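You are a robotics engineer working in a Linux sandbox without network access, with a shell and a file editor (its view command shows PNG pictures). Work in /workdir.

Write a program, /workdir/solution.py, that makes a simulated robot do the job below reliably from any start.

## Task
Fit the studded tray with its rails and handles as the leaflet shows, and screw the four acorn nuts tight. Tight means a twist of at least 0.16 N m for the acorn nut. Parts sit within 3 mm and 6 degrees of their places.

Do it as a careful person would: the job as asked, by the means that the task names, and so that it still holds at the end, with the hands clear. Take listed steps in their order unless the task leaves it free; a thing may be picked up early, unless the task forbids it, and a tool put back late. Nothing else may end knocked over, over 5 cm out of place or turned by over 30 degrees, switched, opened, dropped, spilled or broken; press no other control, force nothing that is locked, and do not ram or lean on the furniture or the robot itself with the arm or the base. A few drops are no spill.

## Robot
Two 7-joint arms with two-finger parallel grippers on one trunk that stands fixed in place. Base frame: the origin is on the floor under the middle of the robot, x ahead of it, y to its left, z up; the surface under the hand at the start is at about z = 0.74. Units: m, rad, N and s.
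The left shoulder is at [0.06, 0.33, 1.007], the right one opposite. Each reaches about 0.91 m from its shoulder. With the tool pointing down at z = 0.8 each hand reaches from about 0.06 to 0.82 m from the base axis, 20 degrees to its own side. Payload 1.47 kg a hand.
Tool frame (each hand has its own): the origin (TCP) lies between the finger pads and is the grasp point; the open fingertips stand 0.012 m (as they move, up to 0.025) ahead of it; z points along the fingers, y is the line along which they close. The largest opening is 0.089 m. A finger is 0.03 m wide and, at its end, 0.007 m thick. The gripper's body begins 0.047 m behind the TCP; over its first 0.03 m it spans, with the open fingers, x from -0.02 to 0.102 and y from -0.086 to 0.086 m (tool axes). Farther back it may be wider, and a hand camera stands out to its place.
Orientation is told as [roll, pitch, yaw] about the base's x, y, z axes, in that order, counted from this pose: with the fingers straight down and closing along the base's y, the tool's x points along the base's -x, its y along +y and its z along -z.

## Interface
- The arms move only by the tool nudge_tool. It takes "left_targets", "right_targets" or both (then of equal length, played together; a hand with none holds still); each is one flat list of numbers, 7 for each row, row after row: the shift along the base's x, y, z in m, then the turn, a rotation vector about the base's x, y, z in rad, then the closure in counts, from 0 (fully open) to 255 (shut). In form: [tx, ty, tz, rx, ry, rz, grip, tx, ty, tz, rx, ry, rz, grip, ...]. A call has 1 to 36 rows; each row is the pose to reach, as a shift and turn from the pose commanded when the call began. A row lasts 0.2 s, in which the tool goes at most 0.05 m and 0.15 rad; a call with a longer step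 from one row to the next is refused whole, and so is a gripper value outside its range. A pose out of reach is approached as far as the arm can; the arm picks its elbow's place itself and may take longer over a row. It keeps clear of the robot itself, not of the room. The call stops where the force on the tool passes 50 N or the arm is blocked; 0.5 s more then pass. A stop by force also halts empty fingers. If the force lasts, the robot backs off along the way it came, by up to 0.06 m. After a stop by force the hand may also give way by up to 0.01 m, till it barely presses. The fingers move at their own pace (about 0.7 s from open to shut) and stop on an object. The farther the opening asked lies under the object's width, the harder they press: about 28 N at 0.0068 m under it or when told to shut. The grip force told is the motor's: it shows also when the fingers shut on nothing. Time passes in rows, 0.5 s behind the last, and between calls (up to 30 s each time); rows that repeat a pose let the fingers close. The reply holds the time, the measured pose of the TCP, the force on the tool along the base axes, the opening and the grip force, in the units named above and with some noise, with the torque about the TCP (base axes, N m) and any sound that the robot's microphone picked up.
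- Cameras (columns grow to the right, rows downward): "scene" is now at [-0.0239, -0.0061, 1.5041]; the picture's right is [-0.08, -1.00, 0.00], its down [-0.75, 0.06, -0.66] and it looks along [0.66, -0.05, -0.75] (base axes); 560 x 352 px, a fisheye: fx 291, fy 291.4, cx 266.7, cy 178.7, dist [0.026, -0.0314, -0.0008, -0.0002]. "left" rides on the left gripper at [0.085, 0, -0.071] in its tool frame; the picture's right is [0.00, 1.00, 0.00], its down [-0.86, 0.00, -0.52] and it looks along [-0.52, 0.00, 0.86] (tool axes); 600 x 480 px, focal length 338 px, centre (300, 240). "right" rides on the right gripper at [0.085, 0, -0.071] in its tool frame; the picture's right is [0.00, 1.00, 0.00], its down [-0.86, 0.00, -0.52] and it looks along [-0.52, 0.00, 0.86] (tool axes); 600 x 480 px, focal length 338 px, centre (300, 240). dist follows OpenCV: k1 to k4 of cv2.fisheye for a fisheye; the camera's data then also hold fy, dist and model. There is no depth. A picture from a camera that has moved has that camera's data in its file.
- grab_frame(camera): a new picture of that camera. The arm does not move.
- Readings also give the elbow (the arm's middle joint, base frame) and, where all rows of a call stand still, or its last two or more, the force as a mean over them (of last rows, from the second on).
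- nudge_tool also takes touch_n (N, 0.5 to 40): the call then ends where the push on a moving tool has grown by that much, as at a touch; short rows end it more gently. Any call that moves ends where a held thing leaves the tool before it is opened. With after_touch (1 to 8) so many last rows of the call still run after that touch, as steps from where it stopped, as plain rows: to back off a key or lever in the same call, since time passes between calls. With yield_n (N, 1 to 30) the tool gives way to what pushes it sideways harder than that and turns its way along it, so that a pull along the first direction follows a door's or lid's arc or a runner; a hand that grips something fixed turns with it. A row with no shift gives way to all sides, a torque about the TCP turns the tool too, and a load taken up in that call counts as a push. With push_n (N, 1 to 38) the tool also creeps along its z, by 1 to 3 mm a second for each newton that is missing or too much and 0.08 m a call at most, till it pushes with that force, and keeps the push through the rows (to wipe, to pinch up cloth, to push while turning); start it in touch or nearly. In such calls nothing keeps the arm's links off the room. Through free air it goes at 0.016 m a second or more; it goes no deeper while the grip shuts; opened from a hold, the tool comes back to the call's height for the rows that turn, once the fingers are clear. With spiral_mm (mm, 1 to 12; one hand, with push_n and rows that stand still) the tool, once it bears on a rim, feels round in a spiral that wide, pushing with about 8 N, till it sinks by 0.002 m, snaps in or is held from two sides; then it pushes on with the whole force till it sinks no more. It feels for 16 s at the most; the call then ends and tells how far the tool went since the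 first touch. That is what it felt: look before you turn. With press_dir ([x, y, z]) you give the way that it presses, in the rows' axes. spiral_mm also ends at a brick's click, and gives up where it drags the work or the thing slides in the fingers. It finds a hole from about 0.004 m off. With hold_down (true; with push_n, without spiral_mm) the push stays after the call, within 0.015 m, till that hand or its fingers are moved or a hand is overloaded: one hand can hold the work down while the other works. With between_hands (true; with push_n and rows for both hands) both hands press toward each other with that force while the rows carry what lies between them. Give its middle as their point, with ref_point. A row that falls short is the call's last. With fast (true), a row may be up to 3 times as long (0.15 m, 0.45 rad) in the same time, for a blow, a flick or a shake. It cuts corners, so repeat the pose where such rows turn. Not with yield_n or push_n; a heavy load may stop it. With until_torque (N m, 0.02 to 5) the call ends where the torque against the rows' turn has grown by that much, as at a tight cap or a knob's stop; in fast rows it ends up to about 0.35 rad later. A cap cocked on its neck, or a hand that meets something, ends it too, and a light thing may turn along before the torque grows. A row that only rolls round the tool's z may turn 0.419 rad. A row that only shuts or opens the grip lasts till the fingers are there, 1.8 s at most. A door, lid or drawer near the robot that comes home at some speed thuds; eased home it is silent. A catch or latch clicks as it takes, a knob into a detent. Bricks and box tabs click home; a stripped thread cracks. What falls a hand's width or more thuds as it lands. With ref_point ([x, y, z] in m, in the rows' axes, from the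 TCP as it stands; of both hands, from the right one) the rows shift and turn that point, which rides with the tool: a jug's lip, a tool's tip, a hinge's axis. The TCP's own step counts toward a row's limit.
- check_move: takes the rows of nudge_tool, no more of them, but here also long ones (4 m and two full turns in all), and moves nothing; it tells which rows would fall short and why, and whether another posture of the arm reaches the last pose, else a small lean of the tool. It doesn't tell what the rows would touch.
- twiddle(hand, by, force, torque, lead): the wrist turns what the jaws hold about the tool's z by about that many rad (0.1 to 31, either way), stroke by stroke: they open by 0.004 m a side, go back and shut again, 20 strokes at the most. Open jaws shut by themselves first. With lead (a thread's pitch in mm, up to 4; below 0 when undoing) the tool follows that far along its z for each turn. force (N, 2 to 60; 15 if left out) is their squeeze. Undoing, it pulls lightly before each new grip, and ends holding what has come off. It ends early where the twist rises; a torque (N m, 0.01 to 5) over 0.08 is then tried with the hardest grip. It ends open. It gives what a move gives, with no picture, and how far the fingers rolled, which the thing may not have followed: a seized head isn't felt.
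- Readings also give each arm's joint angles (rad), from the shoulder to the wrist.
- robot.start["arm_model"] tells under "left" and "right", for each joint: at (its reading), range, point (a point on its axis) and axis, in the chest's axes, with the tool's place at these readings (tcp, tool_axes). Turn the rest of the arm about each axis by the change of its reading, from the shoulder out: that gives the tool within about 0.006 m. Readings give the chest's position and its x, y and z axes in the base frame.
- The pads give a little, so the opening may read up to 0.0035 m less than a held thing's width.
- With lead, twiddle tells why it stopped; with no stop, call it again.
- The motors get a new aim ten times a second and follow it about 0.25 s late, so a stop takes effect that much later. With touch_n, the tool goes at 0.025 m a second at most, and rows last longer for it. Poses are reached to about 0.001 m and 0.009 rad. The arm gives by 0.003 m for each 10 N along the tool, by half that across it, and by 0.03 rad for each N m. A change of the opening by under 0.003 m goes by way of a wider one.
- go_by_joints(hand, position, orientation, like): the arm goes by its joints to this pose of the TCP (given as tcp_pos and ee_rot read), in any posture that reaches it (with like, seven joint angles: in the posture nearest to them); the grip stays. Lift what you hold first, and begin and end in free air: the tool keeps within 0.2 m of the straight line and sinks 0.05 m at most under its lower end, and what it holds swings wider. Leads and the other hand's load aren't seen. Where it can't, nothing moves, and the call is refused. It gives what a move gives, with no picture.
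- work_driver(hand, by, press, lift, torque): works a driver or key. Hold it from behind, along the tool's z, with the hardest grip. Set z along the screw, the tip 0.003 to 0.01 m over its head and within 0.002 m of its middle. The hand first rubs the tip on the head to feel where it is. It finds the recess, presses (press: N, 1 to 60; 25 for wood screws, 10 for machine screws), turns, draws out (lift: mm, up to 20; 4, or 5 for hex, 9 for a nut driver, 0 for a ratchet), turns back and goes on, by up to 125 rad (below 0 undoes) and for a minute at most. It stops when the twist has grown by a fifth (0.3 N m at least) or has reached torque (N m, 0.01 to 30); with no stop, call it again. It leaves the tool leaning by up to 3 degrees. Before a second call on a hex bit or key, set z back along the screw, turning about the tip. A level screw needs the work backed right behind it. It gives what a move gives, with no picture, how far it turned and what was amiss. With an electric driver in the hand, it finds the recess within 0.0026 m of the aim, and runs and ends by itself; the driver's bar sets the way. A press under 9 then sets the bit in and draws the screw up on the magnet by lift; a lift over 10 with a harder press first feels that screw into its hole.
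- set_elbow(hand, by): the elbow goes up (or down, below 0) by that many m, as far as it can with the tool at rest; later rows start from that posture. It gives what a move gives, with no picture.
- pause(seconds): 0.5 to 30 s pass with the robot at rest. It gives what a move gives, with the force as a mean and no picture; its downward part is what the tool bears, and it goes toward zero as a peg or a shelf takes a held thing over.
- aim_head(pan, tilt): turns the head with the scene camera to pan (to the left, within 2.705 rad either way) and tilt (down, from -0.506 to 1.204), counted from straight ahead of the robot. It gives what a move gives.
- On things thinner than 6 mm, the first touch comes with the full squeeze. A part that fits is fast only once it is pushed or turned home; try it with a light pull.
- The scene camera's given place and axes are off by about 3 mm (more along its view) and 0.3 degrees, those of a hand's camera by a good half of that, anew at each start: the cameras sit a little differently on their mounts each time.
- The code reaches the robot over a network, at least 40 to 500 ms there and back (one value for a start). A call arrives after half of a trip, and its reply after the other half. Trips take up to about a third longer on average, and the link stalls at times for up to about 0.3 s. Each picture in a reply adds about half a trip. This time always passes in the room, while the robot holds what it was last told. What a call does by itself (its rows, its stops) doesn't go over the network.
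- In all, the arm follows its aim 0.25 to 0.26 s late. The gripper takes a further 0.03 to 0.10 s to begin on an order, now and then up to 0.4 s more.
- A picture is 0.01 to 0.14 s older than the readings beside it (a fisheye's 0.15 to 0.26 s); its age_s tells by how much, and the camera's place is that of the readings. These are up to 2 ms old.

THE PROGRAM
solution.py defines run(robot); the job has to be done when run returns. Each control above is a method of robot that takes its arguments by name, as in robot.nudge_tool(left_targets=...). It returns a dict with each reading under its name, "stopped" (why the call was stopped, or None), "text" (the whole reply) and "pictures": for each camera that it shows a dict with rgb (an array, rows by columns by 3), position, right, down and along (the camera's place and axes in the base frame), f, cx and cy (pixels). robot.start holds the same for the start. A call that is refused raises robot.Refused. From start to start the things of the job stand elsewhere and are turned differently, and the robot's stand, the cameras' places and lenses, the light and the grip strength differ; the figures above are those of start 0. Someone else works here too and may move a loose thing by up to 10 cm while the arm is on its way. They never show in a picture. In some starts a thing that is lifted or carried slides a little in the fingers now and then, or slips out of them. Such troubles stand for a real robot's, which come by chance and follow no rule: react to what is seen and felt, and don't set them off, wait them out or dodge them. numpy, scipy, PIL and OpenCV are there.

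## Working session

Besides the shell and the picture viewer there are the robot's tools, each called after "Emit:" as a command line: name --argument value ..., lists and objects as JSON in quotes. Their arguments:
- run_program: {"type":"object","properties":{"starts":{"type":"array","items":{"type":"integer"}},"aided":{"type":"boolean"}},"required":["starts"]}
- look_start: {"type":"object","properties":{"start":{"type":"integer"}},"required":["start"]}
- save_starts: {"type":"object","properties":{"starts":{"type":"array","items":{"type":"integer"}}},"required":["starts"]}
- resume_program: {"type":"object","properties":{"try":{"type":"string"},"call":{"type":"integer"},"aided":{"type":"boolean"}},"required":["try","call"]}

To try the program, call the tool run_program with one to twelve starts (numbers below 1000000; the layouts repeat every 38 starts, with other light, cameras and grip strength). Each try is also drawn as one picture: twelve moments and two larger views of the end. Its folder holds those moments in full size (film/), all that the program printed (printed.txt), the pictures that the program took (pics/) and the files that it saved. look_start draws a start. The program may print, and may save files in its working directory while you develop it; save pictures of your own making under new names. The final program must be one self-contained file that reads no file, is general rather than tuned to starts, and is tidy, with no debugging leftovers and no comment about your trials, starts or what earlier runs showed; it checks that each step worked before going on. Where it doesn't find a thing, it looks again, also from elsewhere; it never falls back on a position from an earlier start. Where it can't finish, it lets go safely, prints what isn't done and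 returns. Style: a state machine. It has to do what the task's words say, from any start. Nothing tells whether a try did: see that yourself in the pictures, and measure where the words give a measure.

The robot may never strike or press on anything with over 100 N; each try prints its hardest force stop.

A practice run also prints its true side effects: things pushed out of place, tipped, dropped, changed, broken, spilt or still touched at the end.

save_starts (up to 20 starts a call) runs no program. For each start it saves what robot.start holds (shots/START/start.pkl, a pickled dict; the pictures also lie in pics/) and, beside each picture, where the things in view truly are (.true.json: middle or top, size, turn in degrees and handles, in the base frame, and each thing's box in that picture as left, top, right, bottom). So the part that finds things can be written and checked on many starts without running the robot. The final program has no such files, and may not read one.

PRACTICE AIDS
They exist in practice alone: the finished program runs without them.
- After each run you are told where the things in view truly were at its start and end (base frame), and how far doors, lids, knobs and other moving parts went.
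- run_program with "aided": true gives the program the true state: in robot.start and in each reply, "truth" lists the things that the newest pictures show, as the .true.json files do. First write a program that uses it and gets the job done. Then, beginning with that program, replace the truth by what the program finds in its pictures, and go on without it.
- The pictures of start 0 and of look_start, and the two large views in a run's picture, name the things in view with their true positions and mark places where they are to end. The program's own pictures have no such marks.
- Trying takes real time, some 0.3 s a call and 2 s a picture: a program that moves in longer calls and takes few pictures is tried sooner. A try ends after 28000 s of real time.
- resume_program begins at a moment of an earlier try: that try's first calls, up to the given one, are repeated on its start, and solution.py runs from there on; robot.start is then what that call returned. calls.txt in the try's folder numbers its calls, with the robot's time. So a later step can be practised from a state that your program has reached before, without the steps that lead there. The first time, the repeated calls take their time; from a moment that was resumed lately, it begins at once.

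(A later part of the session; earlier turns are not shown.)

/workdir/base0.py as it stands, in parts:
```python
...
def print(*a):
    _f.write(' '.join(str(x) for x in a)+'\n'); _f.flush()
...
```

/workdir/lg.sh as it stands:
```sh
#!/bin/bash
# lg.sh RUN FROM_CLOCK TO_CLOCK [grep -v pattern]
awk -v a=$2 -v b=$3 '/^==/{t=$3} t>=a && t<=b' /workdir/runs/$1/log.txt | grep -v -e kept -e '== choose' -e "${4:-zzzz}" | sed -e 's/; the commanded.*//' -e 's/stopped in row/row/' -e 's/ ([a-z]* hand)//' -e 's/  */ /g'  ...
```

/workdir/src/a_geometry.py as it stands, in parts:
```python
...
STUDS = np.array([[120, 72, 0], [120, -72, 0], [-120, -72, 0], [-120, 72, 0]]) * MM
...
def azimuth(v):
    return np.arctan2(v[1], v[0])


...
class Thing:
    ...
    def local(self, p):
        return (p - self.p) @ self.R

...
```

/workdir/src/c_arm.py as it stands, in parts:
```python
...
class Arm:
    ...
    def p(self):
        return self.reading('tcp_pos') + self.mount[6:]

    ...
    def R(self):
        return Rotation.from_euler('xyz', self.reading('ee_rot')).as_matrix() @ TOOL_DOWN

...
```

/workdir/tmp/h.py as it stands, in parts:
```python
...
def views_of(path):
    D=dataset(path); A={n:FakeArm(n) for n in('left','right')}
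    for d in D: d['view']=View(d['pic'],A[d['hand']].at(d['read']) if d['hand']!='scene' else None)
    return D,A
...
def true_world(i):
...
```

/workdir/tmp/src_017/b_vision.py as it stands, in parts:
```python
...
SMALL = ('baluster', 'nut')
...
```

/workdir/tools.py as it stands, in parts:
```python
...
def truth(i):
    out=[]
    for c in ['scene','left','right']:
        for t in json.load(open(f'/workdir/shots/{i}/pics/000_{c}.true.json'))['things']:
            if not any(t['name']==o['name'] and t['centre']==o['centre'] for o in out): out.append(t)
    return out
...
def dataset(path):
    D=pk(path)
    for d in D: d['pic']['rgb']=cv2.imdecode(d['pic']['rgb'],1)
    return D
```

View /workdir/runs/020_start8/film.png

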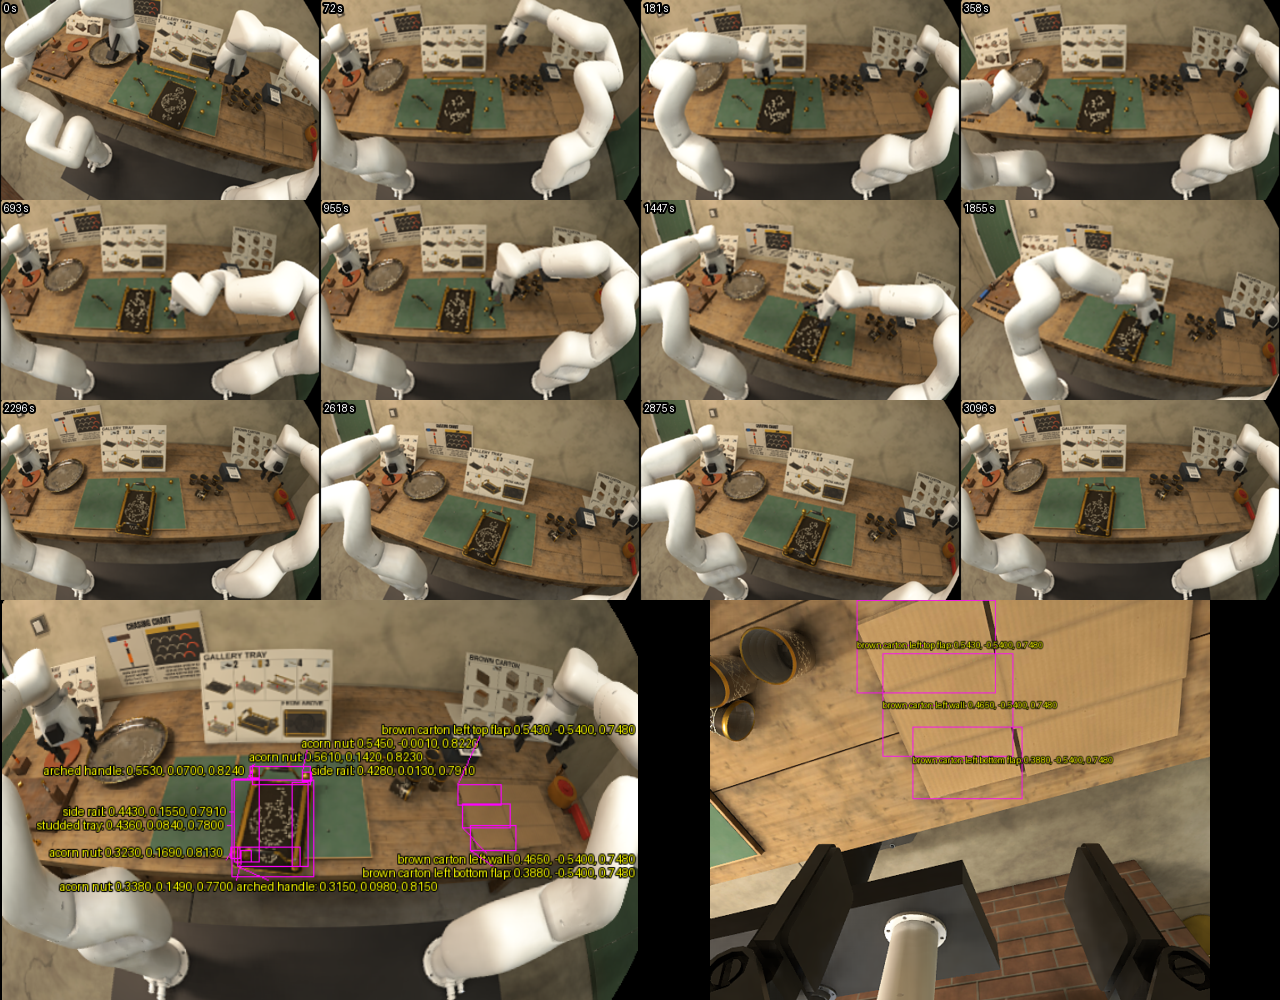

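```bash
cd /workdir; grep -v -e kept -e '== choose' runs/020_start8/log.txt | sed -e 's/  */ /g' -e 's/; the commanded.*//' | cut -c1-170 | awk '/^==/{t=$3} t>880' | grep -v -e '== pick' -e '== carry' -e '== set_down' -e hover -e press -e '== confirm' -e 'stroke [0-9]' | head -70; grep -e found -e calibrated runs/020_start8/log.txt | head -14; cat tmp/h.py | head -80
```

```text
 gripped 0.0079 shift [ 0.2631 -0. -0.141 ] [-0.3 0.1 0.8] 27.7
 set down [2.5277 0.5368 0.1432] 0.0079
== inspect 908.8000 right
 seen handle 92 0.75 [ 0.429 -0.1343 0.7608] err 1.5 -0.7 0.1 tilt 92 moved 1.3 3
 plan right 2.93 gap 0.0160 lean [0. 1.5708] held [78. 0. 18.5] seat None [ 0.4275 -0.134 0.7608] 92
 gripped 0.0081 shift [-0.5806 -0. 0.8841] [ 0. -0.3 0.1] 27.8
 set down [-0.3826 0.3191 -1.2513] 0.0081
== inspect 950.2000 right
 seen handle 92 0.76 [ 0.427 -0.1335 0.7608] err 1.7 -0.0 0.1 tilt 92 moved 0.2 3
 plan right 2.97 gap 0.0160 lean [0. 1.5708] held [70. 0. 18.5] seat None [ 0.4275 -0.134 0.7608] 92
 gripped 0.0085 shift [-0.0121 0. 0.2532] [-1. -1.8 0.2] 27.8
 #550 nudge 981.8000 r [0.4934, -0.159, 0.848] F [-0.2, 0.7, -0.1] T [0.0, 0.02, 0.04] w 0.0000 stopped in row 1 (right hand): the held thing left the tool; the comma 
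!!!! carry the right arm was stopped: stopped in row 1 (right hand): the held thing left the tool
== recover 981.8000 right
== survey 984.4000 right
 board 0.6203 [0.514 0.128 0.752]
 tray 3 3 97 27 shift 2.37 err 0.9 -0.8 0.0 tilt 0
 found handle 86 0.48 [ 0.4306 -0.1601 0.7568] err 0.6 -0.7 -0.8 tilt 85
 found handle 0 0.47 [0.4986 0.2935 0.756 ] err 0.6 -0.5 0.0 tilt 0
 found nut 0 0.76 [ 0.693 -0.0605 0.767 ] err 1.0 0.5 0.0 tilt 0
 found nut 0 0.69 [ 0.449 -0.072 0.767] err 1.0 0.0 0.0 tilt 0
 found nut 0 0.70 [ 0.517 -0.096 0.767] err 1.0 0.0 0.0 tilt 0
 found nut 0 0.77 [ 0.6435 -0.11 0.767 ] err 0.5 0.0 0.0 tilt 0
 found nut 90 0.29 [ 0.563 -0.006 0.764] err 47.0 90.0 -3.0 tilt 0
== inspect 1051.6000 left
 seen handle 85 0.78 [ 0.4299 -0.1598 0.757 ] err 0.1 -0.5 -0.2 tilt 85 moved 0.7 3
 plan right 1.88 gap 0.0235 lean [ 0. -1.4] held [-4. 37.7427 26.5097] seat 7 [0.5702 0.0729 0.803 ] 0
 gripped 0.0158 shift [-0.8177 -0. -0.0388] [-0.8 0.2 0.2] 27.5
 held 0.31 0.69 fit [-3.6808 -3. -3.384 ] true (array([-5.6045, 0.1174, -0.3988]), 0) 0.0158 [-0.4 0.6 -0.6] [ 0.55 0.642 0.496 1.984 -2.04 1.379 -2.218]
== slide_on 1116.2000 right
 tray 0 2 64 16 shift 0.61 err 1.0 -0.3 0.0 tilt 0
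 tray 3 5 172 44 shift 0.73 err 1.3 -0.3 0.0 tilt 0
 confirm handle 7 0.50 err 0.6 -1.5 0.0 tilt 0 empty [-0.61]
== inspect 1162.0000 right
 seen handle 0 0.73 [0.4989 0.294 0.756 ] err 0.9 -0.0 0.0 tilt 0 moved 0.6 3
 plan right 3.11 gap 0.0235 lean [ 0.4 -0.25] held [-10.4511 9.4756 51.18 ] seat 6 [0.3319 0.0979 0.803 ] 0
 gripped 0.0155 shift [ 0.1577 -0. -0.0057] [0.6 0.6 0.2] 27.3
 held 0.51 0.59 fit [-1.2 0.25 -0.9 ] true (array([-0.2019, -0.8799, -0.7966]), 1) 0.0155 [ 1.3 0.3 -1.1] [ 0.25 0.134 0.623 2.239 0.569 0.67 -0.984]
== slide_on 1195.5000 right
 tray 0 2 94 29 shift 0.33 err 1.3 -0.6 0.0 tilt 0
 confirm handle 6 0.59 err 0.9 -1.1 0.0 tilt 0 empty []
== inspect 1214.3000 right
 seen nut 0 0.87 [ 0.6933 -0.0613 0.767 ] err 1.3 -0.3 0.0 tilt 0 moved 0.9 3
 plan right 1.11 gap 0.0330 lean [0. 0.] held [ 0. 0. 22.] seat 11 [0.5633 0.0019 0.822 ] 0
 gripped 0.0250 shift [-0.1571 0. 0.0792] [-0.3 -0.3 0.7] 28.0
 held 0.77 0.79 fit [-0.1885 1. -0.1642] true (array([ 0.3278, -0.3481, -0.3988]), 0) 0.0250 [-0.9 -0.2 -0.2] [ 0.201 0.595 0.483 1.581 -0.304 1.044 -0.698]
== start_nut 1252.8000 right
== screw 1266.3000 right
 tray 0 2 60 18 shift 1.30 err 0.5 -1.5 0.0 tilt 0
 tray 3 5 192 59 shift 1.08 err 0.7 -1.2 0.0 tilt 0
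 confirm nut 11 0.84 err 0.8 -1.1 0.0 tilt 0 empty [-0.54 -0.77 -0.22]
== inspect 1449.6000 right
 seen nut 0 0.85 [ 0.4493 -0.0723 0.767 ] err 1.3 -0.3 0.0 tilt 0 moved 0.4 3
 plan right 1.42 gap 0.0330 lean [0. 0.] held [ 0. 0. 22.] seat 8 [0.325 0.0254 0.822 ] 0
 gripped 0.0246 shift [ 0.152 -0. -1.4199] [ 0.4 -0.5 -0.1] 27.5
 held 0.77 0.80 fit [-0. 1.25 0. ] true (array([ 0.0042, -0.3186, 0.4 ]), 1) 0.0246 [ 0.4 0.1 -0.5] [ 0.36 0.063 0.572 2.295 -0.045 0.798 -0.504]
== start_nut 1485.1000 right
!!!! start_nut the nut does not meet its stud
== recover 1494.2000 right
 set down [ 0.7244 -0.5488 -0.1003] 0.0246
== survey 1503.5000 right
 board 0.6416 [0.512 0.128 0.752]
 tray 3 3 137 46 shift 6.46 err 0.5 -1.0 0.0 tilt 0
 found baluster 90 0.31 [ 0.565 -0.0035 0.772 ] err 2.0 -4.5 -5.0 tilt 0
 found nut 0 0.70 [ 0.4515 -0.0725 0.767 ] err 1.5 0.5 0.0 tilt 0
 found nut 0 0.69 [ 0.5175 -0.0965 0.767 ] err 1.5 -0.5 0.0 tilt 0
 found nut 0 0.78 [ 0.644 -0.1105 0.767 ] err 1.0 -0.5 0.0 tilt 0
 found nut 90 0.21 [ 0.561 -0.0105 0.764 ] err -2.0 -12.5 -58.0 tilt 0
== inspect 1565.7000 left
 seen nut 0 0.87 [ 0.4508 -0.0733 0.767 ] err 0.8 -0.3 0.0 tilt 0 moved 1.1 3
  calibrated 548 560 err 0.5 -0.4 0.0 tilt 0 [ 0.8359  1.9976  1.5964 -0.5123  0.3201 -3.4854  0.0906  0.6653  0.0791] [ 0.4168  2.113   1.4148 -3.2319  0.899  -2.0367 -0.0821 -0.6597 -0.9527]
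  found handle 92 0.43 [ 0.6573 -0.1621  0.7483] err 1.5 -0.7 -0.4 tilt 92
  found baluster 0 0.61 [0.483  0.4485 0.754 ] err 1.0 -0.5 0.0 tilt 0
  found baluster 0 0.61 [0.345  0.3785 0.766 ] err -0.0 -0.5 0.0 tilt 0
  found baluster 0 0.76 [0.6925 0.302  0.766 ] err 210.5 -147.0 12.0 tilt 0
  found handle 0 0.53 [0.499  0.2934 0.756 ] err 1.0 -0.6 0.0 tilt 0
  found baluster 0 0.69 [0.3625 0.286  0.766 ] err 0.5 -1.0 0.0 tilt 0
  found nut 0 0.83 [ 0.6935 -0.062   0.767 ] err 50.5 48.0 0.0 tilt 0
  found nut 0 0.70 [ 0.4495 -0.072   0.767 ] err 1.5 0.0 0.0 tilt 0
  found nut 0 0.70 [ 0.5175 -0.096   0.767 ] err 1.5 0.0 0.0 tilt 0
  found nut 0 0.77 [ 0.6435 -0.11    0.767 ] err 0.5 0.0 0.0 tilt 0
  found rail 0 0.74 [0.6343 0.1295 0.764 ] err 1.3 -0.5 0.0 tilt 0
  found rail 0 0.68 [0.678 0.13  0.764] err 1.0 -0.0 0.0 tilt 0
  found handle 86 0.48 [ 0.4306 -0.1601  0.7568] err 0.6 -0.7 -0.8 tilt 85
import sys,time; sys.path.insert(0,'/workdir')
from tools import *
import glob
src=''.join(open(f).read() for f in sorted(glob.glob('/workdir/src/[a-z]_*.py')))
exec(compile(src,'all','exec'))
np.set_printoptions(precision=4,suppress=True,linewidth=160)
KIND={'brass baluster':'baluster','acorn nut':'nut','side rail':'rail','arched handle':'handle','studded tray':'tray','green work board':'board','tumbler':'tumbler'}
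class FakeArm:
    def __init__(s,name): s.name=name; s.mount=np.zeros(9)
    def at(s,read):
        s.p=np.array(read[s.name+'_tcp_pos']); s.R=Rotation.from_euler('xyz',read[s.name+'_ee_rot']).as_matrix()@TOOL_DOWN; s.width=read[s.name+'_gripper_width']; return s
def views_of(path):
    D=dataset(path); A={n:FakeArm(n) for n in('left','right')}
    for d in D: d['view']=View(d['pic'],A[d['hand']].at(d['read']) if d['hand']!='scene' else None)
    return D,A
def overlay(view,things,sc=1,ev=False):
    im=view.picture['rgb'].copy()
    if ev: im=np.dstack([np.uint8(127+127*view.layers[ev if isinstance(ev,str) else 'brass']*view.seen)]*3)
    im=cv2.resize(im,None,fx=sc,fy=sc,interpolation=cv2.INTER_CUBIC)
    for t in things:
        m=fill(np.zeros(im.shape[:2],np.uint8),[(view.project(p)+0.5)*sc-0.5 for p in t.outline()],1)
        cs,_=cv2.findContours(m,cv2.RETR_LIST,cv2.CHAIN_APPROX_NONE)
        cv2.drawContours(im,cs,-1,{'nut':(255,0,0),'baluster':(0,255,255)}.get(t.kind,(255,0,255)),1)
    return im
def zoomed(view,things,P,half=45,sc=4,ev=False):
    im=overlay(view,things,sc,ev); u,v=np.int32(view.project(np.array(P))*sc); h=half*sc
    im=cv2.copyMakeBorder(im,2*h,2*h,2*h,2*h,0)
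    return im[max(v+h,0):v+3*h,max(u+h,0):u+3*h][::-1,::-1]

def setup(path):
    D,A=views_of(path)
    b=find_slab([D[0]['view']],Grid(np.array([0.6,0]),np.array([0.45,0.7]),5*MM),'board',FELT)
    S=[d['view'] for d in D if d['tag']=='survey']; C=[d['view'] for d in D if d['tag']=='tray']
    tr=find_slab(S,Grid(b.p,np.array([0.24,0.4]),4*MM),'tray',TRAY_FLOOR)
    si=[(v,sight_tray(v,tr)[1]) for v in C]; tr=fit_rings(si,tr,list(A.values()))
    for d in D[1:]: d['view'].place(d['view'].arm.mount)
    b=Match(S,b,0.02,12).fit(b,LEVEL,[UP],(4,2,1,0.5))
    return D,A,S,b,tr
def centre(t): return t.p+t.R[:,2]*0.021 if t.kind=='handle' else t.p
def report(F,T):
    T=[t for t in T if KIND.get(t['name']) in('baluster','nut','rail','handle')]; used=set()
    for f in F:
        k=min(range(len(T)),key=lambda k:apart(T[k]['centre'],centre(f))); t=T[k]; e=(centre(f)-t['centre'])*1000
        if np.hypot(*e[:2])<12:
            used.add(k); bad=KIND[t['name']]!=f.kind or abs(np.degrees(f.tilt)-t['tilt'])>6
            if bad or f.cover<0.4 or np.abs(e).max()>3: print('   %-9s cover %.2f score %5.0f err %5.1f %5.1f %5.1f tilt %3.0f/%3.0f %s'%(f.kind,f.cover,f.score,*e,np.degrees(f.tilt),t['tilt'],'WRONG '+t['name'] if bad else ''))
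        else: print('   %-9s cover %.2f score %5.0f EXTRA'%(f.kind,f.cover,f.score),f.p)
    for k,t in enumerate(T):
        if k not in used: print('   MISSED',t['name'],t['centre'],t['tilt'])
SURV=[('014',n) for n in (8,10,17,22,23,14,6,12)]+[('015',36),('015',30)]
SETS=[('011',1),('011',8),('011',22),('011',31),('013',39),('013',60),('013',36),('013',17)]
def quick(st):
    r,m,b,tr=pk('/workdir/tmp/cache.pkl')[st]; D=dataset(f'/workdir/runs/{r}_start{st}/data.pkl'); A={n:FakeArm(n) for n in m}
    for n in m: A[n].mount=m[n]
    for d in D[1:]: d['view']=View(d['pic'],A[d['hand']].at(d['read']))
    return D,[d['view'] for d in D if d['tag']=='survey'],Thing('board',*b),Thing('tray',*tr)
def topdown(m): return np.ascontiguousarray(np.swapaxes(m,0,1)[::-1,::-1])
class FakeLink:
    def __init__(s): s.state=load(0)
def true_thing(t):
    k=KIND[t['name']]; yaw=np.radians(t['yaw']); tilt=np.radians(t['tilt']); c=np.array(t['centre'])
    if k in SMALL: return Thing(k,c,turn(UP*(yaw+np.pi/2))@turn([0,tilt if t['tilt']>10 else 0,0]))
    if k=='handle':
        R=turn(UP*yaw)@turn([tilt if t['tilt']>30 else 0,0,0]); return Thing(k,c-R[:,2]*0.021,R)
    if k=='tray': return Thing(k,[c[0],c[1],TRAY_FLOOR],turn(UP*yaw))
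    if k=='board': return Thing(k,[c[0],c[1],FELT],turn(UP*(yaw+np.pi/2)))
    return Thing(k,c,turn(UP*yaw))
def true_world(i):
    T=truth(i); th=[true_thing(t) for t in T if KIND.get(t['name']) not in(None,'tumbler')]
    b=[t for t in th if t.kind=='board'] or [Thing('board',np.mean([t.p for t in th if t.kind=='rail'],0)*[1,1,0]+[-0.14,0,FELT])]; b=b[0]
    tr=[t for t in th if t.kind=='tray'][0]; parts=[t for t in th if t.kind not in('board','tray')]
    H=np.full(SPACE.size[::-1],TABLE,np.float32); P=SPACE.points(); x,y=P[...,0]-b.p[0],P[...,1]-b.p[1]
    for dx in (0.06,0.141):
        for dy in (-0.362,-0.443,-0.524): H[np.hypot(x-dx,y-dy)<0.0255]=0.8
    H[np.hypot((x-0.21)/1.1,y-0.495)<0.17]=0.802
    w=(x>0.22)&(y>-0.2)&(y<0.27); H[w]=np.clip(TABLE+3*(x-0.23),TABLE,1.05)[w]
    return b,tr,parts,H
```

```bash
cd /workdir; export OMP_NUM_THREADS=1; cat > tmp/u1.py <<'E'
exec(open('/workdir/tmp/h.py').read())
for i in range(38):
    b,tr,parts,H=true_world(i)
    f=b.local(STUDS@tr.R.T+tr.p); m=np.minimum(0.18-abs(f[:,0]),0.3-abs(f[:,1]))
    print(i,'board',b.p[:2],'tray',(tr.p-b.p)[:2],'yaw %4.0f'%np.degrees(azimuth(tr.R[:,0])),'margin %.0f'%(m.min()*1000), 'flat' if any(p.kind=='handle' and p.tilt>1 for p in parts) else '', 'lying',[ (p.kind[0],round(np.degrees(p.tilt))) for p in parts if p.kind in SMALL and p.tilt>0.1])
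E
python tmp/u1.py; ls runs/020_start8/film; ls runs/020_start8/pics | wc -l
```

```text
0 board [ 0.615 -0.02 ] tray [-0.03  0.  ] yaw  -90 margin 78  lying []
1 board [0.565 0.08 ] tray [-0.056  0.022] yaw   89 margin 50  lying [('b', 90), ('n', 134), ('n', 134)]
2 board [0.565 0.03 ] tray [-0.03  0.  ] yaw  -90 margin 78  lying [('b', 90)]
3 board [0.615 0.08 ] tray [-0.098  0.025] yaw  -87 margin 4  lying [('n', 90)]
4 board [0.615 0.126] tray [-0.03   0.001] yaw  -92 margin 78  lying [('b', 90)]
5 board [ 0.565 -0.07 ] tray [-0.03  0.  ] yaw  -90 margin 78  lying []
6 board [0.619 0.047] tray [-0.065 -0.006] yaw  -15 margin -20  lying [('n', 135)]
7 board [ 0.506 -0.068] tray [-0.093 -0.039] yaw   90 margin 15  lying []
8 board [0.515 0.13 ] tray [-0.066 -0.045] yaw   -6 margin -13 flat lying []
9 board [0.615 0.13 ] tray [-0.03  0.  ] yaw  -90 margin 78  lying [('b', 90)]
10 board [0.565 0.03 ] tray [-0.072 -0.077] yaw  -94 margin 28 flat lying []
11 board [0.465 0.08 ] tray [-0.03  0.  ] yaw  -90 margin 78  lying [('n', 134)]
12 board [ 0.515 -0.07 ] tray [-0.073 -0.005] yaw -124 margin -20  lying [('n', 134)]
13 board [0.515 0.073] tray [-0.03  0.  ] yaw  -89 margin 78  lying []
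14 board [ 0.665 -0.07 ] tray [-0.085 -0.002] yaw -108 margin -11  lying [('n', 134)]
15 board [0.465 0.03 ] tray [-0.07  -0.026] yaw    9 margin -20  lying []
16 board [ 0.515 -0.07 ] tray [-0.03  0.  ] yaw  -90 margin 78  lying [('b', 90)]
17 board [ 0.465 -0.02 ] tray [-0.03  0.  ] yaw  -90 margin 78  lying [('b', 90), ('b', 90), ('n', 134)]
18 board [0.615 0.08 ] tray [-0.03  0.  ] yaw  -90 margin 78  lying [('n', 134)]
19 board [0.665 0.08 ] tray [-0.03  0.  ] yaw  -90 margin 78  lying []
20 board [0.667 0.025] tray [-0.03  0.  ] yaw  -89 margin 78  lying []
21 board [0.565 0.08 ] tray [-0.03  0.  ] yaw  -90 margin 78  lying []
22 board [ 0.665 -0.07 ] tray [-0.03  0.  ] yaw  -90 margin 78  lying [('b', 90), ('b', 90), ('n', 90)]
23 board [ 0.465 -0.07 ] tray [-0.03  0.  ] yaw  -90 margin 78  lying [('b', 90), ('n', 134)]
24 board [0.502 0.126] tray [-0.03  0.  ] yaw  -90 margin 78  lying [('b', 90)]
25 board [ 0.513 -0.074] tray [-0.03   0.001] yaw  -92 margin 78  lying []
26 board [0.465 0.03 ] tray [-0.092  0.004] yaw   73 margin -16  lying []
27 board [0.515 0.13 ] tray [-0.03  0.  ] yaw  -90 margin 78  lying []
28 board [ 0.515 -0.02 ] tray [-0.03  0.  ] yaw  -90 margin 78  lying [('b', 90)]
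29 board [ 0.515 -0.02 ] tray [-0.02   0.015] yaw   92 margin 84  lying [('b', 90)]
30 board [0.565 0.08 ] tray [-0.03  0.  ] yaw  -90 margin 78  lying [('b', 90), ('n', 134)]
31 board [0.465 0.03 ] tray [-0.03  0.  ] yaw  -90 margin 78  lying [('n', 52)]
32 board [0.465 0.08 ] tray [-0.03  0.  ] yaw  -90 margin 78  lying [('b', 90)]
33 board [0.615 0.13 ] tray [-0.027  0.018] yaw   92 margin 77  lying []
34 board [0.465 0.097] tray [-0.03  0.  ] yaw  -90 margin 78  lying []
35 board [0.465 0.08 ] tray [-0.03  0.  ] yaw  -90 margin 78  lying []
36 board [ 0.615 -0.02 ] tray [-0.03  0.  ] yaw  -90 margin 78  lying [('n', 90), ('n', 135)]
37 board [0.51  0.069] tray [-0.051 -0.048] yaw    0 margin 5  lying []
00_0s.png
01_72s.png
02_181s.png
03_358s.png
04_693s.png
05_955s.png
06_1447s.png
07_1855s.png
08_2296s.png
09_2618s.png
10_2875s.png
11_3096s.png
796
```

```bash
cd /workdir; export OMP_NUM_THREADS=1; cat > tmp/u2.py <<'E'
exec(open('/workdir/tmp/h.py').read())
for i in (3,6,7,8,12,14,15,26,37):
    print(i,[ (t['centre'],t['tilt'],t['size']) for t in truth(i) if t['name'] in('studded tray',)], [ (t['centre'],t['size'],t['yaw']) for t in truth(i) if t['name'] in('green work board',)])
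for f in sorted(glob.glob('runs/020_start8/*.pkl')):
    if 'states' in f: continue
    D=dataset(f)
    if not D: continue
    T=D[-1]['truth']; tr=[t for t in T if t['name']=='studded tray']; tu=[t for t in T if t['name']=='tumbler' and t['tilt']>3]
    print(f[-16:-4],D[-1]['read']['clock'],[(t['centre'],t['yaw'],t['tilt']) for t in tr],[(t['centre'],t['tilt']) for t in tu]) if 'confirm' in f or 'survey' in f or 500<D[-1]['read']['clock']<1000 and 'inspect' in f else 0
E
python tmp/u2.py
```

```text
3 [([0.517, 0.105, 0.784], 0, [0.274, 0.178, 0.064])] [([0.615, 0.08, 0.75], [0.6, 0.36, 0.02], -90.0)]
6 [([0.554, 0.041, 0.784], 0, [0.274, 0.178, 0.064])] [([0.619, 0.047, 0.75], [0.6, 0.36, 0.02], -90.0)]
7 [([0.413, -0.107, 0.784], 0, [0.274, 0.178, 0.064])] [([0.506, -0.068, 0.75], [0.6, 0.36, 0.02], -90.0)]
8 [([0.449, 0.085, 0.784], 0, [0.274, 0.178, 0.064])] [([0.515, 0.13, 0.75], [0.6, 0.36, 0.02], -90.0)]
12 [([0.442, -0.075, 0.784], 0, [0.274, 0.178, 0.064])] [([0.515, -0.07, 0.75], [0.6, 0.36, 0.02], -90.0)]
14 [([0.58, -0.072, 0.784], 0, [0.274, 0.178, 0.064])] [([0.665, -0.07, 0.75], [0.6, 0.36, 0.02], -90.0)]
15 [([0.395, 0.004, 0.784], 0, [0.274, 0.178, 0.064])] [([0.465, 0.03, 0.75], [0.6, 0.36, 0.02], -90.0)]
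26 [([0.373, 0.034, 0.784], 0, [0.274, 0.178, 0.064])] [([0.465, 0.03, 0.75], [0.6, 0.36, 0.02], -90.0)]
37 [([0.459, 0.021, 0.784], 0, [0.274, 0.178, 0.064])] [([0.51, 0.069, 0.75], [0.6, 0.36, 0.02], -88.0)]
8/001_survey 82.4 [([0.449, 0.085, 0.784], -6.0, 0)] []
/005_confirm 199.5 [([0.449, 0.085, 0.784], -6.0, 0)] []
/009_confirm 265.0 [([0.449, 0.085, 0.784], -6.0, 0)] []
/013_confirm 334.9 [([0.449, 0.085, 0.784], -6.0, 0)] []
/017_confirm 404.1 [([0.449, 0.085, 0.784], -6.0, 0)] []
/021_confirm 472.3 [([0.449, 0.084, 0.784], -6.0, 4)] []
/025_confirm 526.2 [([0.45, 0.086, 0.784], -6.0, 0)] []
/026_inspect 551.4 [([0.45, 0.086, 0.784], -6.0, 0)] []
/028_inspect 592.4 [([0.45, 0.086, 0.784], -6.0, 0)] [([0.548, -0.276, 0.762], 88)]
/030_inspect 627.3 [([0.45, 0.086, 0.784], -6.0, 0)] [([0.548, -0.276, 0.762], 88)]
/032_inspect 666.2 [([0.45, 0.086, 0.784], -6.0, 0)] [([0.548, -0.276, 0.762], 88)]
/034_inspect 697.6 [([0.45, 0.086, 0.784], -6.0, 0)] [([0.548, -0.276, 0.762], 88)]
/036_inspect 736.9 [([0.45, 0.086, 0.784], -6.0, 0)] [([0.548, -0.276, 0.762], 88)]
/038_inspect 765.8 [([0.45, 0.086, 0.784], -6.0, 0)] [([0.548, -0.276, 0.762], 88)]
/040_inspect 802.9 [([0.45, 0.086, 0.784], -6.0, 0)] [([0.548, -0.276, 0.762], 88)]
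/042_inspect 836.0 [([0.45, 0.086, 0.784], -6.0, 0)] [([0.548, -0.276, 0.762], 88)]
/044_inspect 881.1 [([0.45, 0.086, 0.784], -6.0, 0)] [([0.548, -0.276, 0.762], 88)]
/046_inspect 922.0 [([0.45, 0.086, 0.784], -6.0, 0)] [([0.548, -0.276, 0.762], 88)]
/048_inspect 963.4 [([0.45, 0.086, 0.784], -6.0, 0)] [([0.548, -0.276, 0.762], 88)]
8/050_survey 1042.8 [([0.45, 0.086, 0.784], -6.0, 0)] []
/054_confirm 1154.5 [([0.45, 0.086, 0.784], -6.0, 0)] [([0.548, -0.276, 0.762], 88)]
/058_confirm 1214.3 [([0.45, 0.086, 0.784], -6.0, 0)] [([0.548, -0.276, 0.762], 88)]
/062_confirm 1438.4 [([0.451, 0.086, 0.784], -6.0, 0)] [([0.548, -0.276, 0.762], 88)]
8/066_survey 1557.8 [([0.451, 0.086, 0.784], -6.0, 0)] []
8/069_survey 1670.4 [([0.451, 0.086, 0.784], -6.0, 0)] []
8/073_survey 1804.5 [([0.451, 0.086, 0.784], -6.0, 0)] []
/077_confirm 2059.9 [([0.451, 0.086, 0.784], -6.0, 0)] []
8/081_survey 2185.2 [([0.44, 0.082, 0.784], -7.0, 0)] [([0.548, -0.276, 0.762], 88)]
8/085_survey 2337.1 [([0.44, 0.082, 0.784], -7.0, 0)] []
/089_confirm 2601.7 [([0.436, 0.084, 0.78], -6.0, 2)] []
8/090_survey 2655.4 [([0.436, 0.084, 0.78], -6.0, 2)] []
8/094_survey 2772.9 [([0.436, 0.084, 0.78], -6.0, 2)] []
8/095_survey 2844.4 [([0.436, 0.084, 0.78], -6.0, 2)] []
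8/096_survey 2916.5 [([0.436, 0.084, 0.78], -6.0, 2)] []
8/097_survey 3000.3 [([0.436, 0.084, 0.78], -6.0, 2)] []
8/098_survey 3072.8 [([0.436, 0.084, 0.78], -6.0, 2)] []
```

```bash
cd /workdir; ./lg.sh 020_start8 440 480 hover | cut -c1-170; echo ...; ./lg.sh 020_start8 1480 1504 | cut -c1-170;  echo ...; ./lg.sh 020_start8 1565 2610 'hover\|found\|board\|== pick\|== inspect\|gripped\|== carry' | cut -c1-170 | head -90
```

```text
== slide_on 444.9000 left
 press 42 sank 6.3 over 29.0 [-0.9 -0.4] [-2.9 -0.6 2.4]
 press 42 sank 0.4 over 28.6 [-1.1 -0.7] [-3.2 -0.3 3.9]
 press 36 sank 8.7 over 19.9 [-0.3 0.5] [-3.8 -3.5 1.3]
 press 36 sank 5.2 over 14.7 [0.2 1.2] [-3.8 -2. -1. ]
 press 36 sank 3.6 over 11.1 [0.4 1.1] [-2.7 -2. 0.4]
 press 36 sank 4.4 over 6.7 [0.5 1.1] [-3.8 -2. 0.8]
 press 36 sank 0.0 over 6.7 [0.6 1.3] [-5.4 -2.5 3.2]
== confirm 467.5000 left
 tray 0 2 34 7 shift 1.63 err 1.4 1.0 0.0 tilt 4
 tray 3 5 105 14 shift 1.14 err 1.4 0.9 0.0 tilt 4
 confirm rail 4 0.57 err 1.2 0.3 4.0 tilt 4 empty [-0.72]
...
== carry 1481. right
 held 0.77 0.80 fit [-0. 1.25 0. ] true (([ 0.0042, -0.3186, 0.4 ]), 1) 0.0246 [ 0.4 0.1 -0.5] [ 0.36 0.063 0.572 2.295 -0.045 0.798 -0.504]
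== start_nut 1485.1000 right
 press 0 sank 9.7 over 2.8 [4.7 2.2] [-0.4 -0.3 0.4]
 press 0 sank 2.3 over 0.5 [4.9 2.3] [-0.7 -0.2 0.3]
 press 0 sank 0.1 over 0.4 [5. 2.5] [-0.6 -1.2 5.6]
!!!! start_nut the nut does not meet its stud
== recover 1494.2000 right
== carry 1494.2000 right
== set_down 1498.8000 right
 set down [ 0.7244 -0.5488 -0.1003] 0.0246
== survey 1503.5000 right
 board 0.6416 [0.512 0.128 0.752]
 tray 3 3 137 46 shift 6.46 err 0.5 -1.0 0.0 tilt 0
 found baluster 90 0.31 [ 0.565 -0.0035 0.772 ] err 2.0 -4.5 -5.0 tilt 0
 found nut 0 0.70 [ 0.4515 -0.0725 0.767 ] err 1.5 0.5 0.0 tilt 0
 found nut 0 0.69 [ 0.5175 -0.0965 0.767 ] err 1.5 -0.5 0.0 tilt 0
 found nut 0 0.78 [ 0.644 -0.1105 0.767 ] err 1.0 -0.5 0.0 tilt 0
 found nut 90 0.21 [ 0.561 -0.0105 0.764 ] err -2.0 -12.5 -58.0 tilt 0
...
 seen nut 0 0.87 [ 0.4508 -0.0733 0.767 ] err 0.8 -0.3 0.0 tilt 0 moved 1.1 3
 plan left 1.63 gap 0.0330 lean [0. 0.] held [ 0. 0. 22.] seat 8 [0.3248 0.0257 0.822 ] 0
 #875 nudge 1614. l [0.4519, -0.0735, 0.8589] F [-0.2, -0.4, 0.2] T [0.04, 0.01, -0.04] w 0.0138 row 1: the held thing left the tool; the comman 
!!!! carry the left arm was stopped: row 1: the held thing left the tool
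== recover 1614. left
== survey 1616.5000 left
 tray 3 3 137 39 shift 10.14 err 0.8 -1.1 0.0 tilt 0
 seen nut 0 0.85 [ 0.4515 -0.0727 0.767 ] err 1.5 -0.7 0.0 tilt 0 moved 0.7 3
 plan right 1.85 gap 0.0330 lean [0. 0.] held [ 0. 0. 22.] seat 8 [0.3251 0.0256 0.822 ] 0
 held 0.76 0.81 fit [0.5662 1.25 0.4919] true (([ 0.9899, -0.1593, 0.093 ]), 0) 0.0246 [-0.2 0.5 -0.5] [ 0.389 0.051 0.545 2.297 -0.044 0.803 -0.503]
== start_nut 1734.5000 right
 press 0 sank 8.2 over 3.7 [5.4 2.4] [-0.3 -0.5 -0.4]
 press 0 sank 3.2 over 0.5 [5.6 3.1] [0.8 0.8 0.2]
 press 0 sank 0.7 over -0.2 [5.5 3.6] [2.4 2.2 3.9]
!!!! start_nut the nut does not meet its stud
== recover 1743.3000 right
== set_down 1747.3000 right
 set down [0.8053 1.3795 0.4006] 0.0246
== survey 1752. right
 tray 3 3 145 48 shift 10.36 err 0.5 -1.0 0.0 tilt 0
 seen nut 0 0.88 [ 0.4521 -0.0712 0.767 ] err 1.1 -0.2 0.0 tilt 0 moved 1.2 3
 plan left 2.08 gap 0.0330 lean [0. 0.] held [ 0. 0. 22.] seat 10 [0.5783 0.1443 0.822 ] 0
 held 0.74 0.77 fit [-0.755 -0.75 -0.6557] true (([-0.9633, -0.9556, -0.1057]), 1) 0.0243 [-0.6 -0.3 -0.9] [ 0.335 0.379 0.009 1.838 0. 0.929 -1.328]
== start_nut 1873.2000 left
 press 0 sank 4.3 over 8.1 [-3.7 -2.5] [-0.4 0.4 5.6]
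 press 0 sank 0.0 over 8.1 [-3.8 -2.4] [-0.6 0.3 3.4]
 press 48 sank 0.0 over 12.1 [-3.6 -2.4] [ 1.4 -0.1 2.9]
 press 42 sank 2.8 over 9.3 [-1.3 0.5] [-2.2 -0.2 2.5]
 press 42 sank 0.0 over 9.3 [-1.3 0.5] [-1.7 0.2 4. ]
== screw 1886.9000 left
 stroke 0 -0.60 [-1.8 0.3 5.8] [-2.6 0.5 3.4] [-0.03 -0.02 0.03] 0.0243 1889.8000
 stroke 8 -0.60 [-2. -0.3 3.9] [-0.3 0.2 0.2] [-0.01 0.03 0.01] 0.0246 1931.4000
 stroke 16 -0.60 [-1.6 0.8 2. ] [-2.1 2.2 0.5] [-0.03 0.01 -0.01] 0.0245 1971.0000
 stroke 24 -0.60 [-1.1 1.2 0.9] [-1.6 3.6 1.2] [-0.02 -0.03 0.02] 0.0245 2012.4000
 stroke 31 -0.30 [-1.7 -0.1 0.4] [-0.2 -0.3 -0.3] [ 0.05 0.02 -0.24] 0.0243 2049.0000
 stroke 32 0.52 [-0.9 1.4 0.6] [ 0.8 0.6 -0.2] [ 0.05 0.03 -0.25] 0.0247 2052.4000
== confirm 2054.9000 left
 tray 0 2 93 30 shift 1.61 err 0.6 -0.1 0.0 tilt 0
 tray 3 5 233 70 shift 1.70 err 0.6 -0.1 0.0 tilt 0
 confirm nut 10 0.87 err 0.9 -1.0 0.0 tilt 0 empty [ 0. -0.69]
 seen nut 0 0.87 [ 0.5172 -0.0963 0.767 ] err 1.2 -0.3 0.0 tilt 0 moved 0.4 3
 plan left 2.07 gap 0.0330 lean [0. 0.] held [ 0. 0. 22.] seat 8 [0.3252 0.0257 0.822 ] 0
 held 0.78 0.80 fit [ 0.7548 -0. 0.6559] true (([0.264 , 0.1952, 0.7 ]), 1) 0.0248 [ 0. 0. -1.] [ 0.534 -0.079 0.316 2.429 0.035 0.785 -0.84 ]
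== start_nut 2114.2000 left
 press 0 sank 7.9 over 4.6 [-4.5 -2.4] [-1.1 0.7 0.3]
 press 0 sank 2.3 over 2.3 [-4.2 -2.7] [1.1 1.3 0. ]
 press 0 sank 1.7 over 0.6 [-3.2 -2.3] [ 2.5 1. -0.2]
 press 0 sank 2.0 over -1.4 [-4.1 -3.3] [ 1.4 -0.8 2.7]
!!!! start_nut the nut does not meet its stud
== recover 2124.6000 left
== set_down 2130.7000 left
 set down [ 1.2976 -0.0342 2.7001] 0.0248
== survey 2135.3000 left
 tray 3 3 111 35 shift 10.49 err 0.4 -0.2 0.0 tilt 0
 seen nut 0 0.84 [ 0.5187 -0.0954 0.767 ] err 0.7 -0.4 0.0 tilt 0 moved 0.8 3
 plan right 2.26 gap 0.0330 lean [0. 0.] held [ 0. 0. 22.] seat 8 [0.3127 0.0245 0.822 ] 0
 held 0.61 0.77 fit [-2.064 1.5 -1.8172] true (([-2.256 , 0.0078, -0.6092]), 1) 0.0248 [ 0.2 -0.1 -1.4] [ 1.126 0.028 -0.175 2.323 0.002 0.787 -0.503]
== start_nut 2266.2000 right
 press 0 sank 7.2 over 4.2 [4.4 1.9] [0. 0.5 0.1]
 press 0 sank 3.3 over 0.9 [4.5 1.7] [-0.5 -0.4 0.6]
 press 0 sank 1.3 over -0.4 [4.6 1.8] [-1.1 -0.4 1.1]
!!!! start_nut the nut does not meet its stud
== recover 2275.1000 right
== set_down 2284.9000 right
 set down [ 0.5398 0.7311 -0.0004] 0.0248
== survey 2289.5000 right
 tray 3 3 145 47 shift 8.26 err 0.5 -0.2 0.0 tilt 0
 seen nut 0 0.84 [ 0.5193 -0.0944 0.767 ] err 0.3 -0.4 0.0 tilt 0 moved 0.8 3
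 plan left 2.08 gap 0.0330 lean [0. 0.] held [ 0. 0. 22.] seat 9 [0.3298 0.1675 0.822 ] 0
 held 0.75 0.79 fit [-0.7567 -0.25 -0.6538] true (([-1.1128, -0.6959, 0.2929]), 1) 0.0250 [ 0.8 0.4 -0.3] [ 0.698 -0.394 -0.168 2.726 -0.084 0.799 -1.091]
== start_nut 2407.7000 left
 press 0 sank 3.8 over 8.4 [-3.7 -2.8] [-1.6 0.1 4.1]
 press 0 sank 0.0 over 8.4 [-4.2 -2.3] [-0.8 0.1 3. ]
 press 48 sank 0.0 over 12.4 [-4.1 -2.3] [-0.4 0.1 2.3]
 press 42 sank 3.2 over 9.2 [-1.4 -0.2] [-6. -0.1 5.2]
 press 42 sank 0.0 over 9.2 [-1.4 -0.2] [-6.2 -1.1 4.8]
== screw 2419.7000 left
 stroke 0 -0.60 [-2.9 -0.3 6.8] [-8.8 -0.2 5.8] [0.15 0.19 0.04] 0.0250 2422.7000
 stroke 8 -0.60 [-4.4 -1.3 4.2] [-6.6 -4. 2.2] [-0.09 0.23 0.02] 0.0246 2464.3000
 stroke 16 -0.60 [-5.6 -1.7 1.6] [-8.9 -6.1 1.3] [-0.11 0.18 0.03] 0.0248 2507.7000
 stroke 24 -0.60 [-6.3 -1.7 0.3] [-9.5 -3.9 1.2] [-0.12 0.18 0.03] 0.0249 2550.4000
 stroke 32 0.42 [-4.2 -3. 2. ] [0.1 0.2 0. ] [-0.01 0.04 -0.01] 0.0169 2593.6000
!!!! screw the stroke went wrong: row 5: the held thing left the tool
== recover 2593.6000 left
== confirm 2596.1000 left
 tray 0 1 20 7 shift 5.32 err 0.2 -1.4 4.0 tilt 2
 tray 3 3 54 20 shift 5.36 err 0.3 -1.3 4.0 tilt 2
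 confirm nut 9 0.25 err 1.7 -1.8 12.3 tilt 2 empty [-0.48]
!!!! confirm the nut is not on its seat
== recover 2609.2000 left
```

```bash
cd /workdir; export OMP_NUM_THREADS=1; ./lg.sh 020_start8 526 592 | cut -c1-200; awk '$2>550 && $2<585' runs/020_start8/calls.txt | tr '\n' ';'; cat > tmp/u3.py <<'E'
exec(open('/workdir/tmp/h.py').read())
ims=[]
for f in ('026_inspect','027_hover','028_inspect'):
    D,A=views_of(f'runs/020_start8/{f}.pkl')
    for d in D[:3 if f[:3]=='026' else 1 if f[:3]=='027' else 2]:
        ims.append(d['pic']['rgb'][::-1,::-1]); print(f,d['read']['right_tcp_pos'],d['read']['right_ee_rot'],[(t['name'][:3],t['centre'],t['yaw'],t['tilt']) for t in d['truth'] if t['name'] in('arched handle','tumbler') and t['centre'][1]<0 and t['centre'][1]>-0.29])
im=np.vstack([np.hstack(ims[:3]),np.hstack(ims[3:6])]); cv2.imwrite('tmp/v.png',cv2.resize(im,None,fx=.75,fy=.75,interpolation=cv2.INTER_AREA)[...,::-1])
E
python tmp/u3.py
```

```text
== inspect 540.2000 right
 seen handle 89 0.81 [ 0.657 -0.1619 0.7479] err 1.2 -0.5 0.3 tilt 92 moved 0.4 3
 plan right 1.43 gap 0.0160 lean [0. 1.5708] held [-66. 0. 20.] seat None [ 0.4275 -0.134 0.7612] 89
== pick 551.4000 right
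 hover 0.76 [-1.4695 -0.3012 0.0026] pose [ 0.225 0.939 0.087 1.052 -0.089 1.161 0.106] ease 0.53
 gripped 0.0092 shift [-0.2021 -0. 0.3214] [ 1.7 -1.1 -0.8] 27.7
== carry 569.4000 right
== set_down 578.3000 right
 set down [ 0.4521 -0.5268 -4.0578] 0.0089
== inspect 583.1000 right
 seen handle 92 0.76 [ 0.4317 -0.1401 0.7608] err 1.3 -0.5 0.1 tilt 92 moved 6.7 3
 plan right 2.34 gap 0.0160 lean [ 0. -1.5708] held [-74. 0. 18.5] seat None [ 0.4275 -0.134 0.7609] 92
292 551.4 s nudge_tool;293 551.6 s grab_frame;294 558.7 s nudge_tool;295 558.9 s grab_frame;296 560.5 s nudge_tool;297 562.8 s nudge_tool;298 563.7 s nudge_tool;299 564.6 s nudge_tool;300 566.5 s nudge_tool;301 567.4 s nudge_tool;302 568.3 s nudge_tool;303 569.4 s nudge_tool;304 571.3 s nudge_tool;305 576.4 s nudge_tool;306 578.3 s nudge_tool;307 580.6 s nudge_tool;308 581.7 s nudge_tool;309 583.1 s nudge_tool;026_inspect [0.6672, -0.1776, 0.8546] [-0.257, 0.072, 2.681] [('arc', [0.66, -0.182, 0.748], -168.0, 92), ('tum', [0.659, -0.247, 0.769], -104.0, 0), ('tum', [0.575, -0.232, 0.769], -90.0, 0)]
026_inspect [0.6357, -0.1424, 0.8561] [0.258, 0.075, -2.686] [('arc', [0.66, -0.182, 0.748], -168.0, 92), ('tum', [0.659, -0.247, 0.769], -104.0, 0), ('tum', [0.575, -0.232, 0.769], -90.0, 0)]
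026_inspect [0.6061, -0.1907, 0.8548] [0.267, 0.066, -1.11] [('arc', [0.66, -0.182, 0.748], -168.0, 92), ('tum', [0.575, -0.232, 0.769], -90.0, 0), ('tum', [0.659, -0.247, 0.769], -104.0, 0)]
027_hover [0.7214, -0.1472, 0.8226] [0.012, -0.005, -2.936] [('arc', [0.66, -0.182, 0.748], -168.0, 92), ('tum', [0.659, -0.247, 0.769], -104.0, 0), ('tum', [0.575, -0.232, 0.769], -90.0, 0)]
028_inspect [0.4514, -0.156, 0.8668] [0.108, 0.002, -0.763] [('arc', [0.438, -0.12, 0.76], -21.0, 92), ('tum', [0.548, -0.276, 0.762], -47.0, 88), ('tum', [0.659, -0.247, 0.769], -104.0, 0)]
028_inspect [0.4655, -0.1593, 0.8584] [-0.383, 0.187, -1.69] [('arc', [0.438, -0.12, 0.76], -21.0, 92), ('tum', [0.548, -0.276, 0.762], -47.0, 88), ('tum', [0.659, -0.247, 0.769], -104.0, 0)]
```

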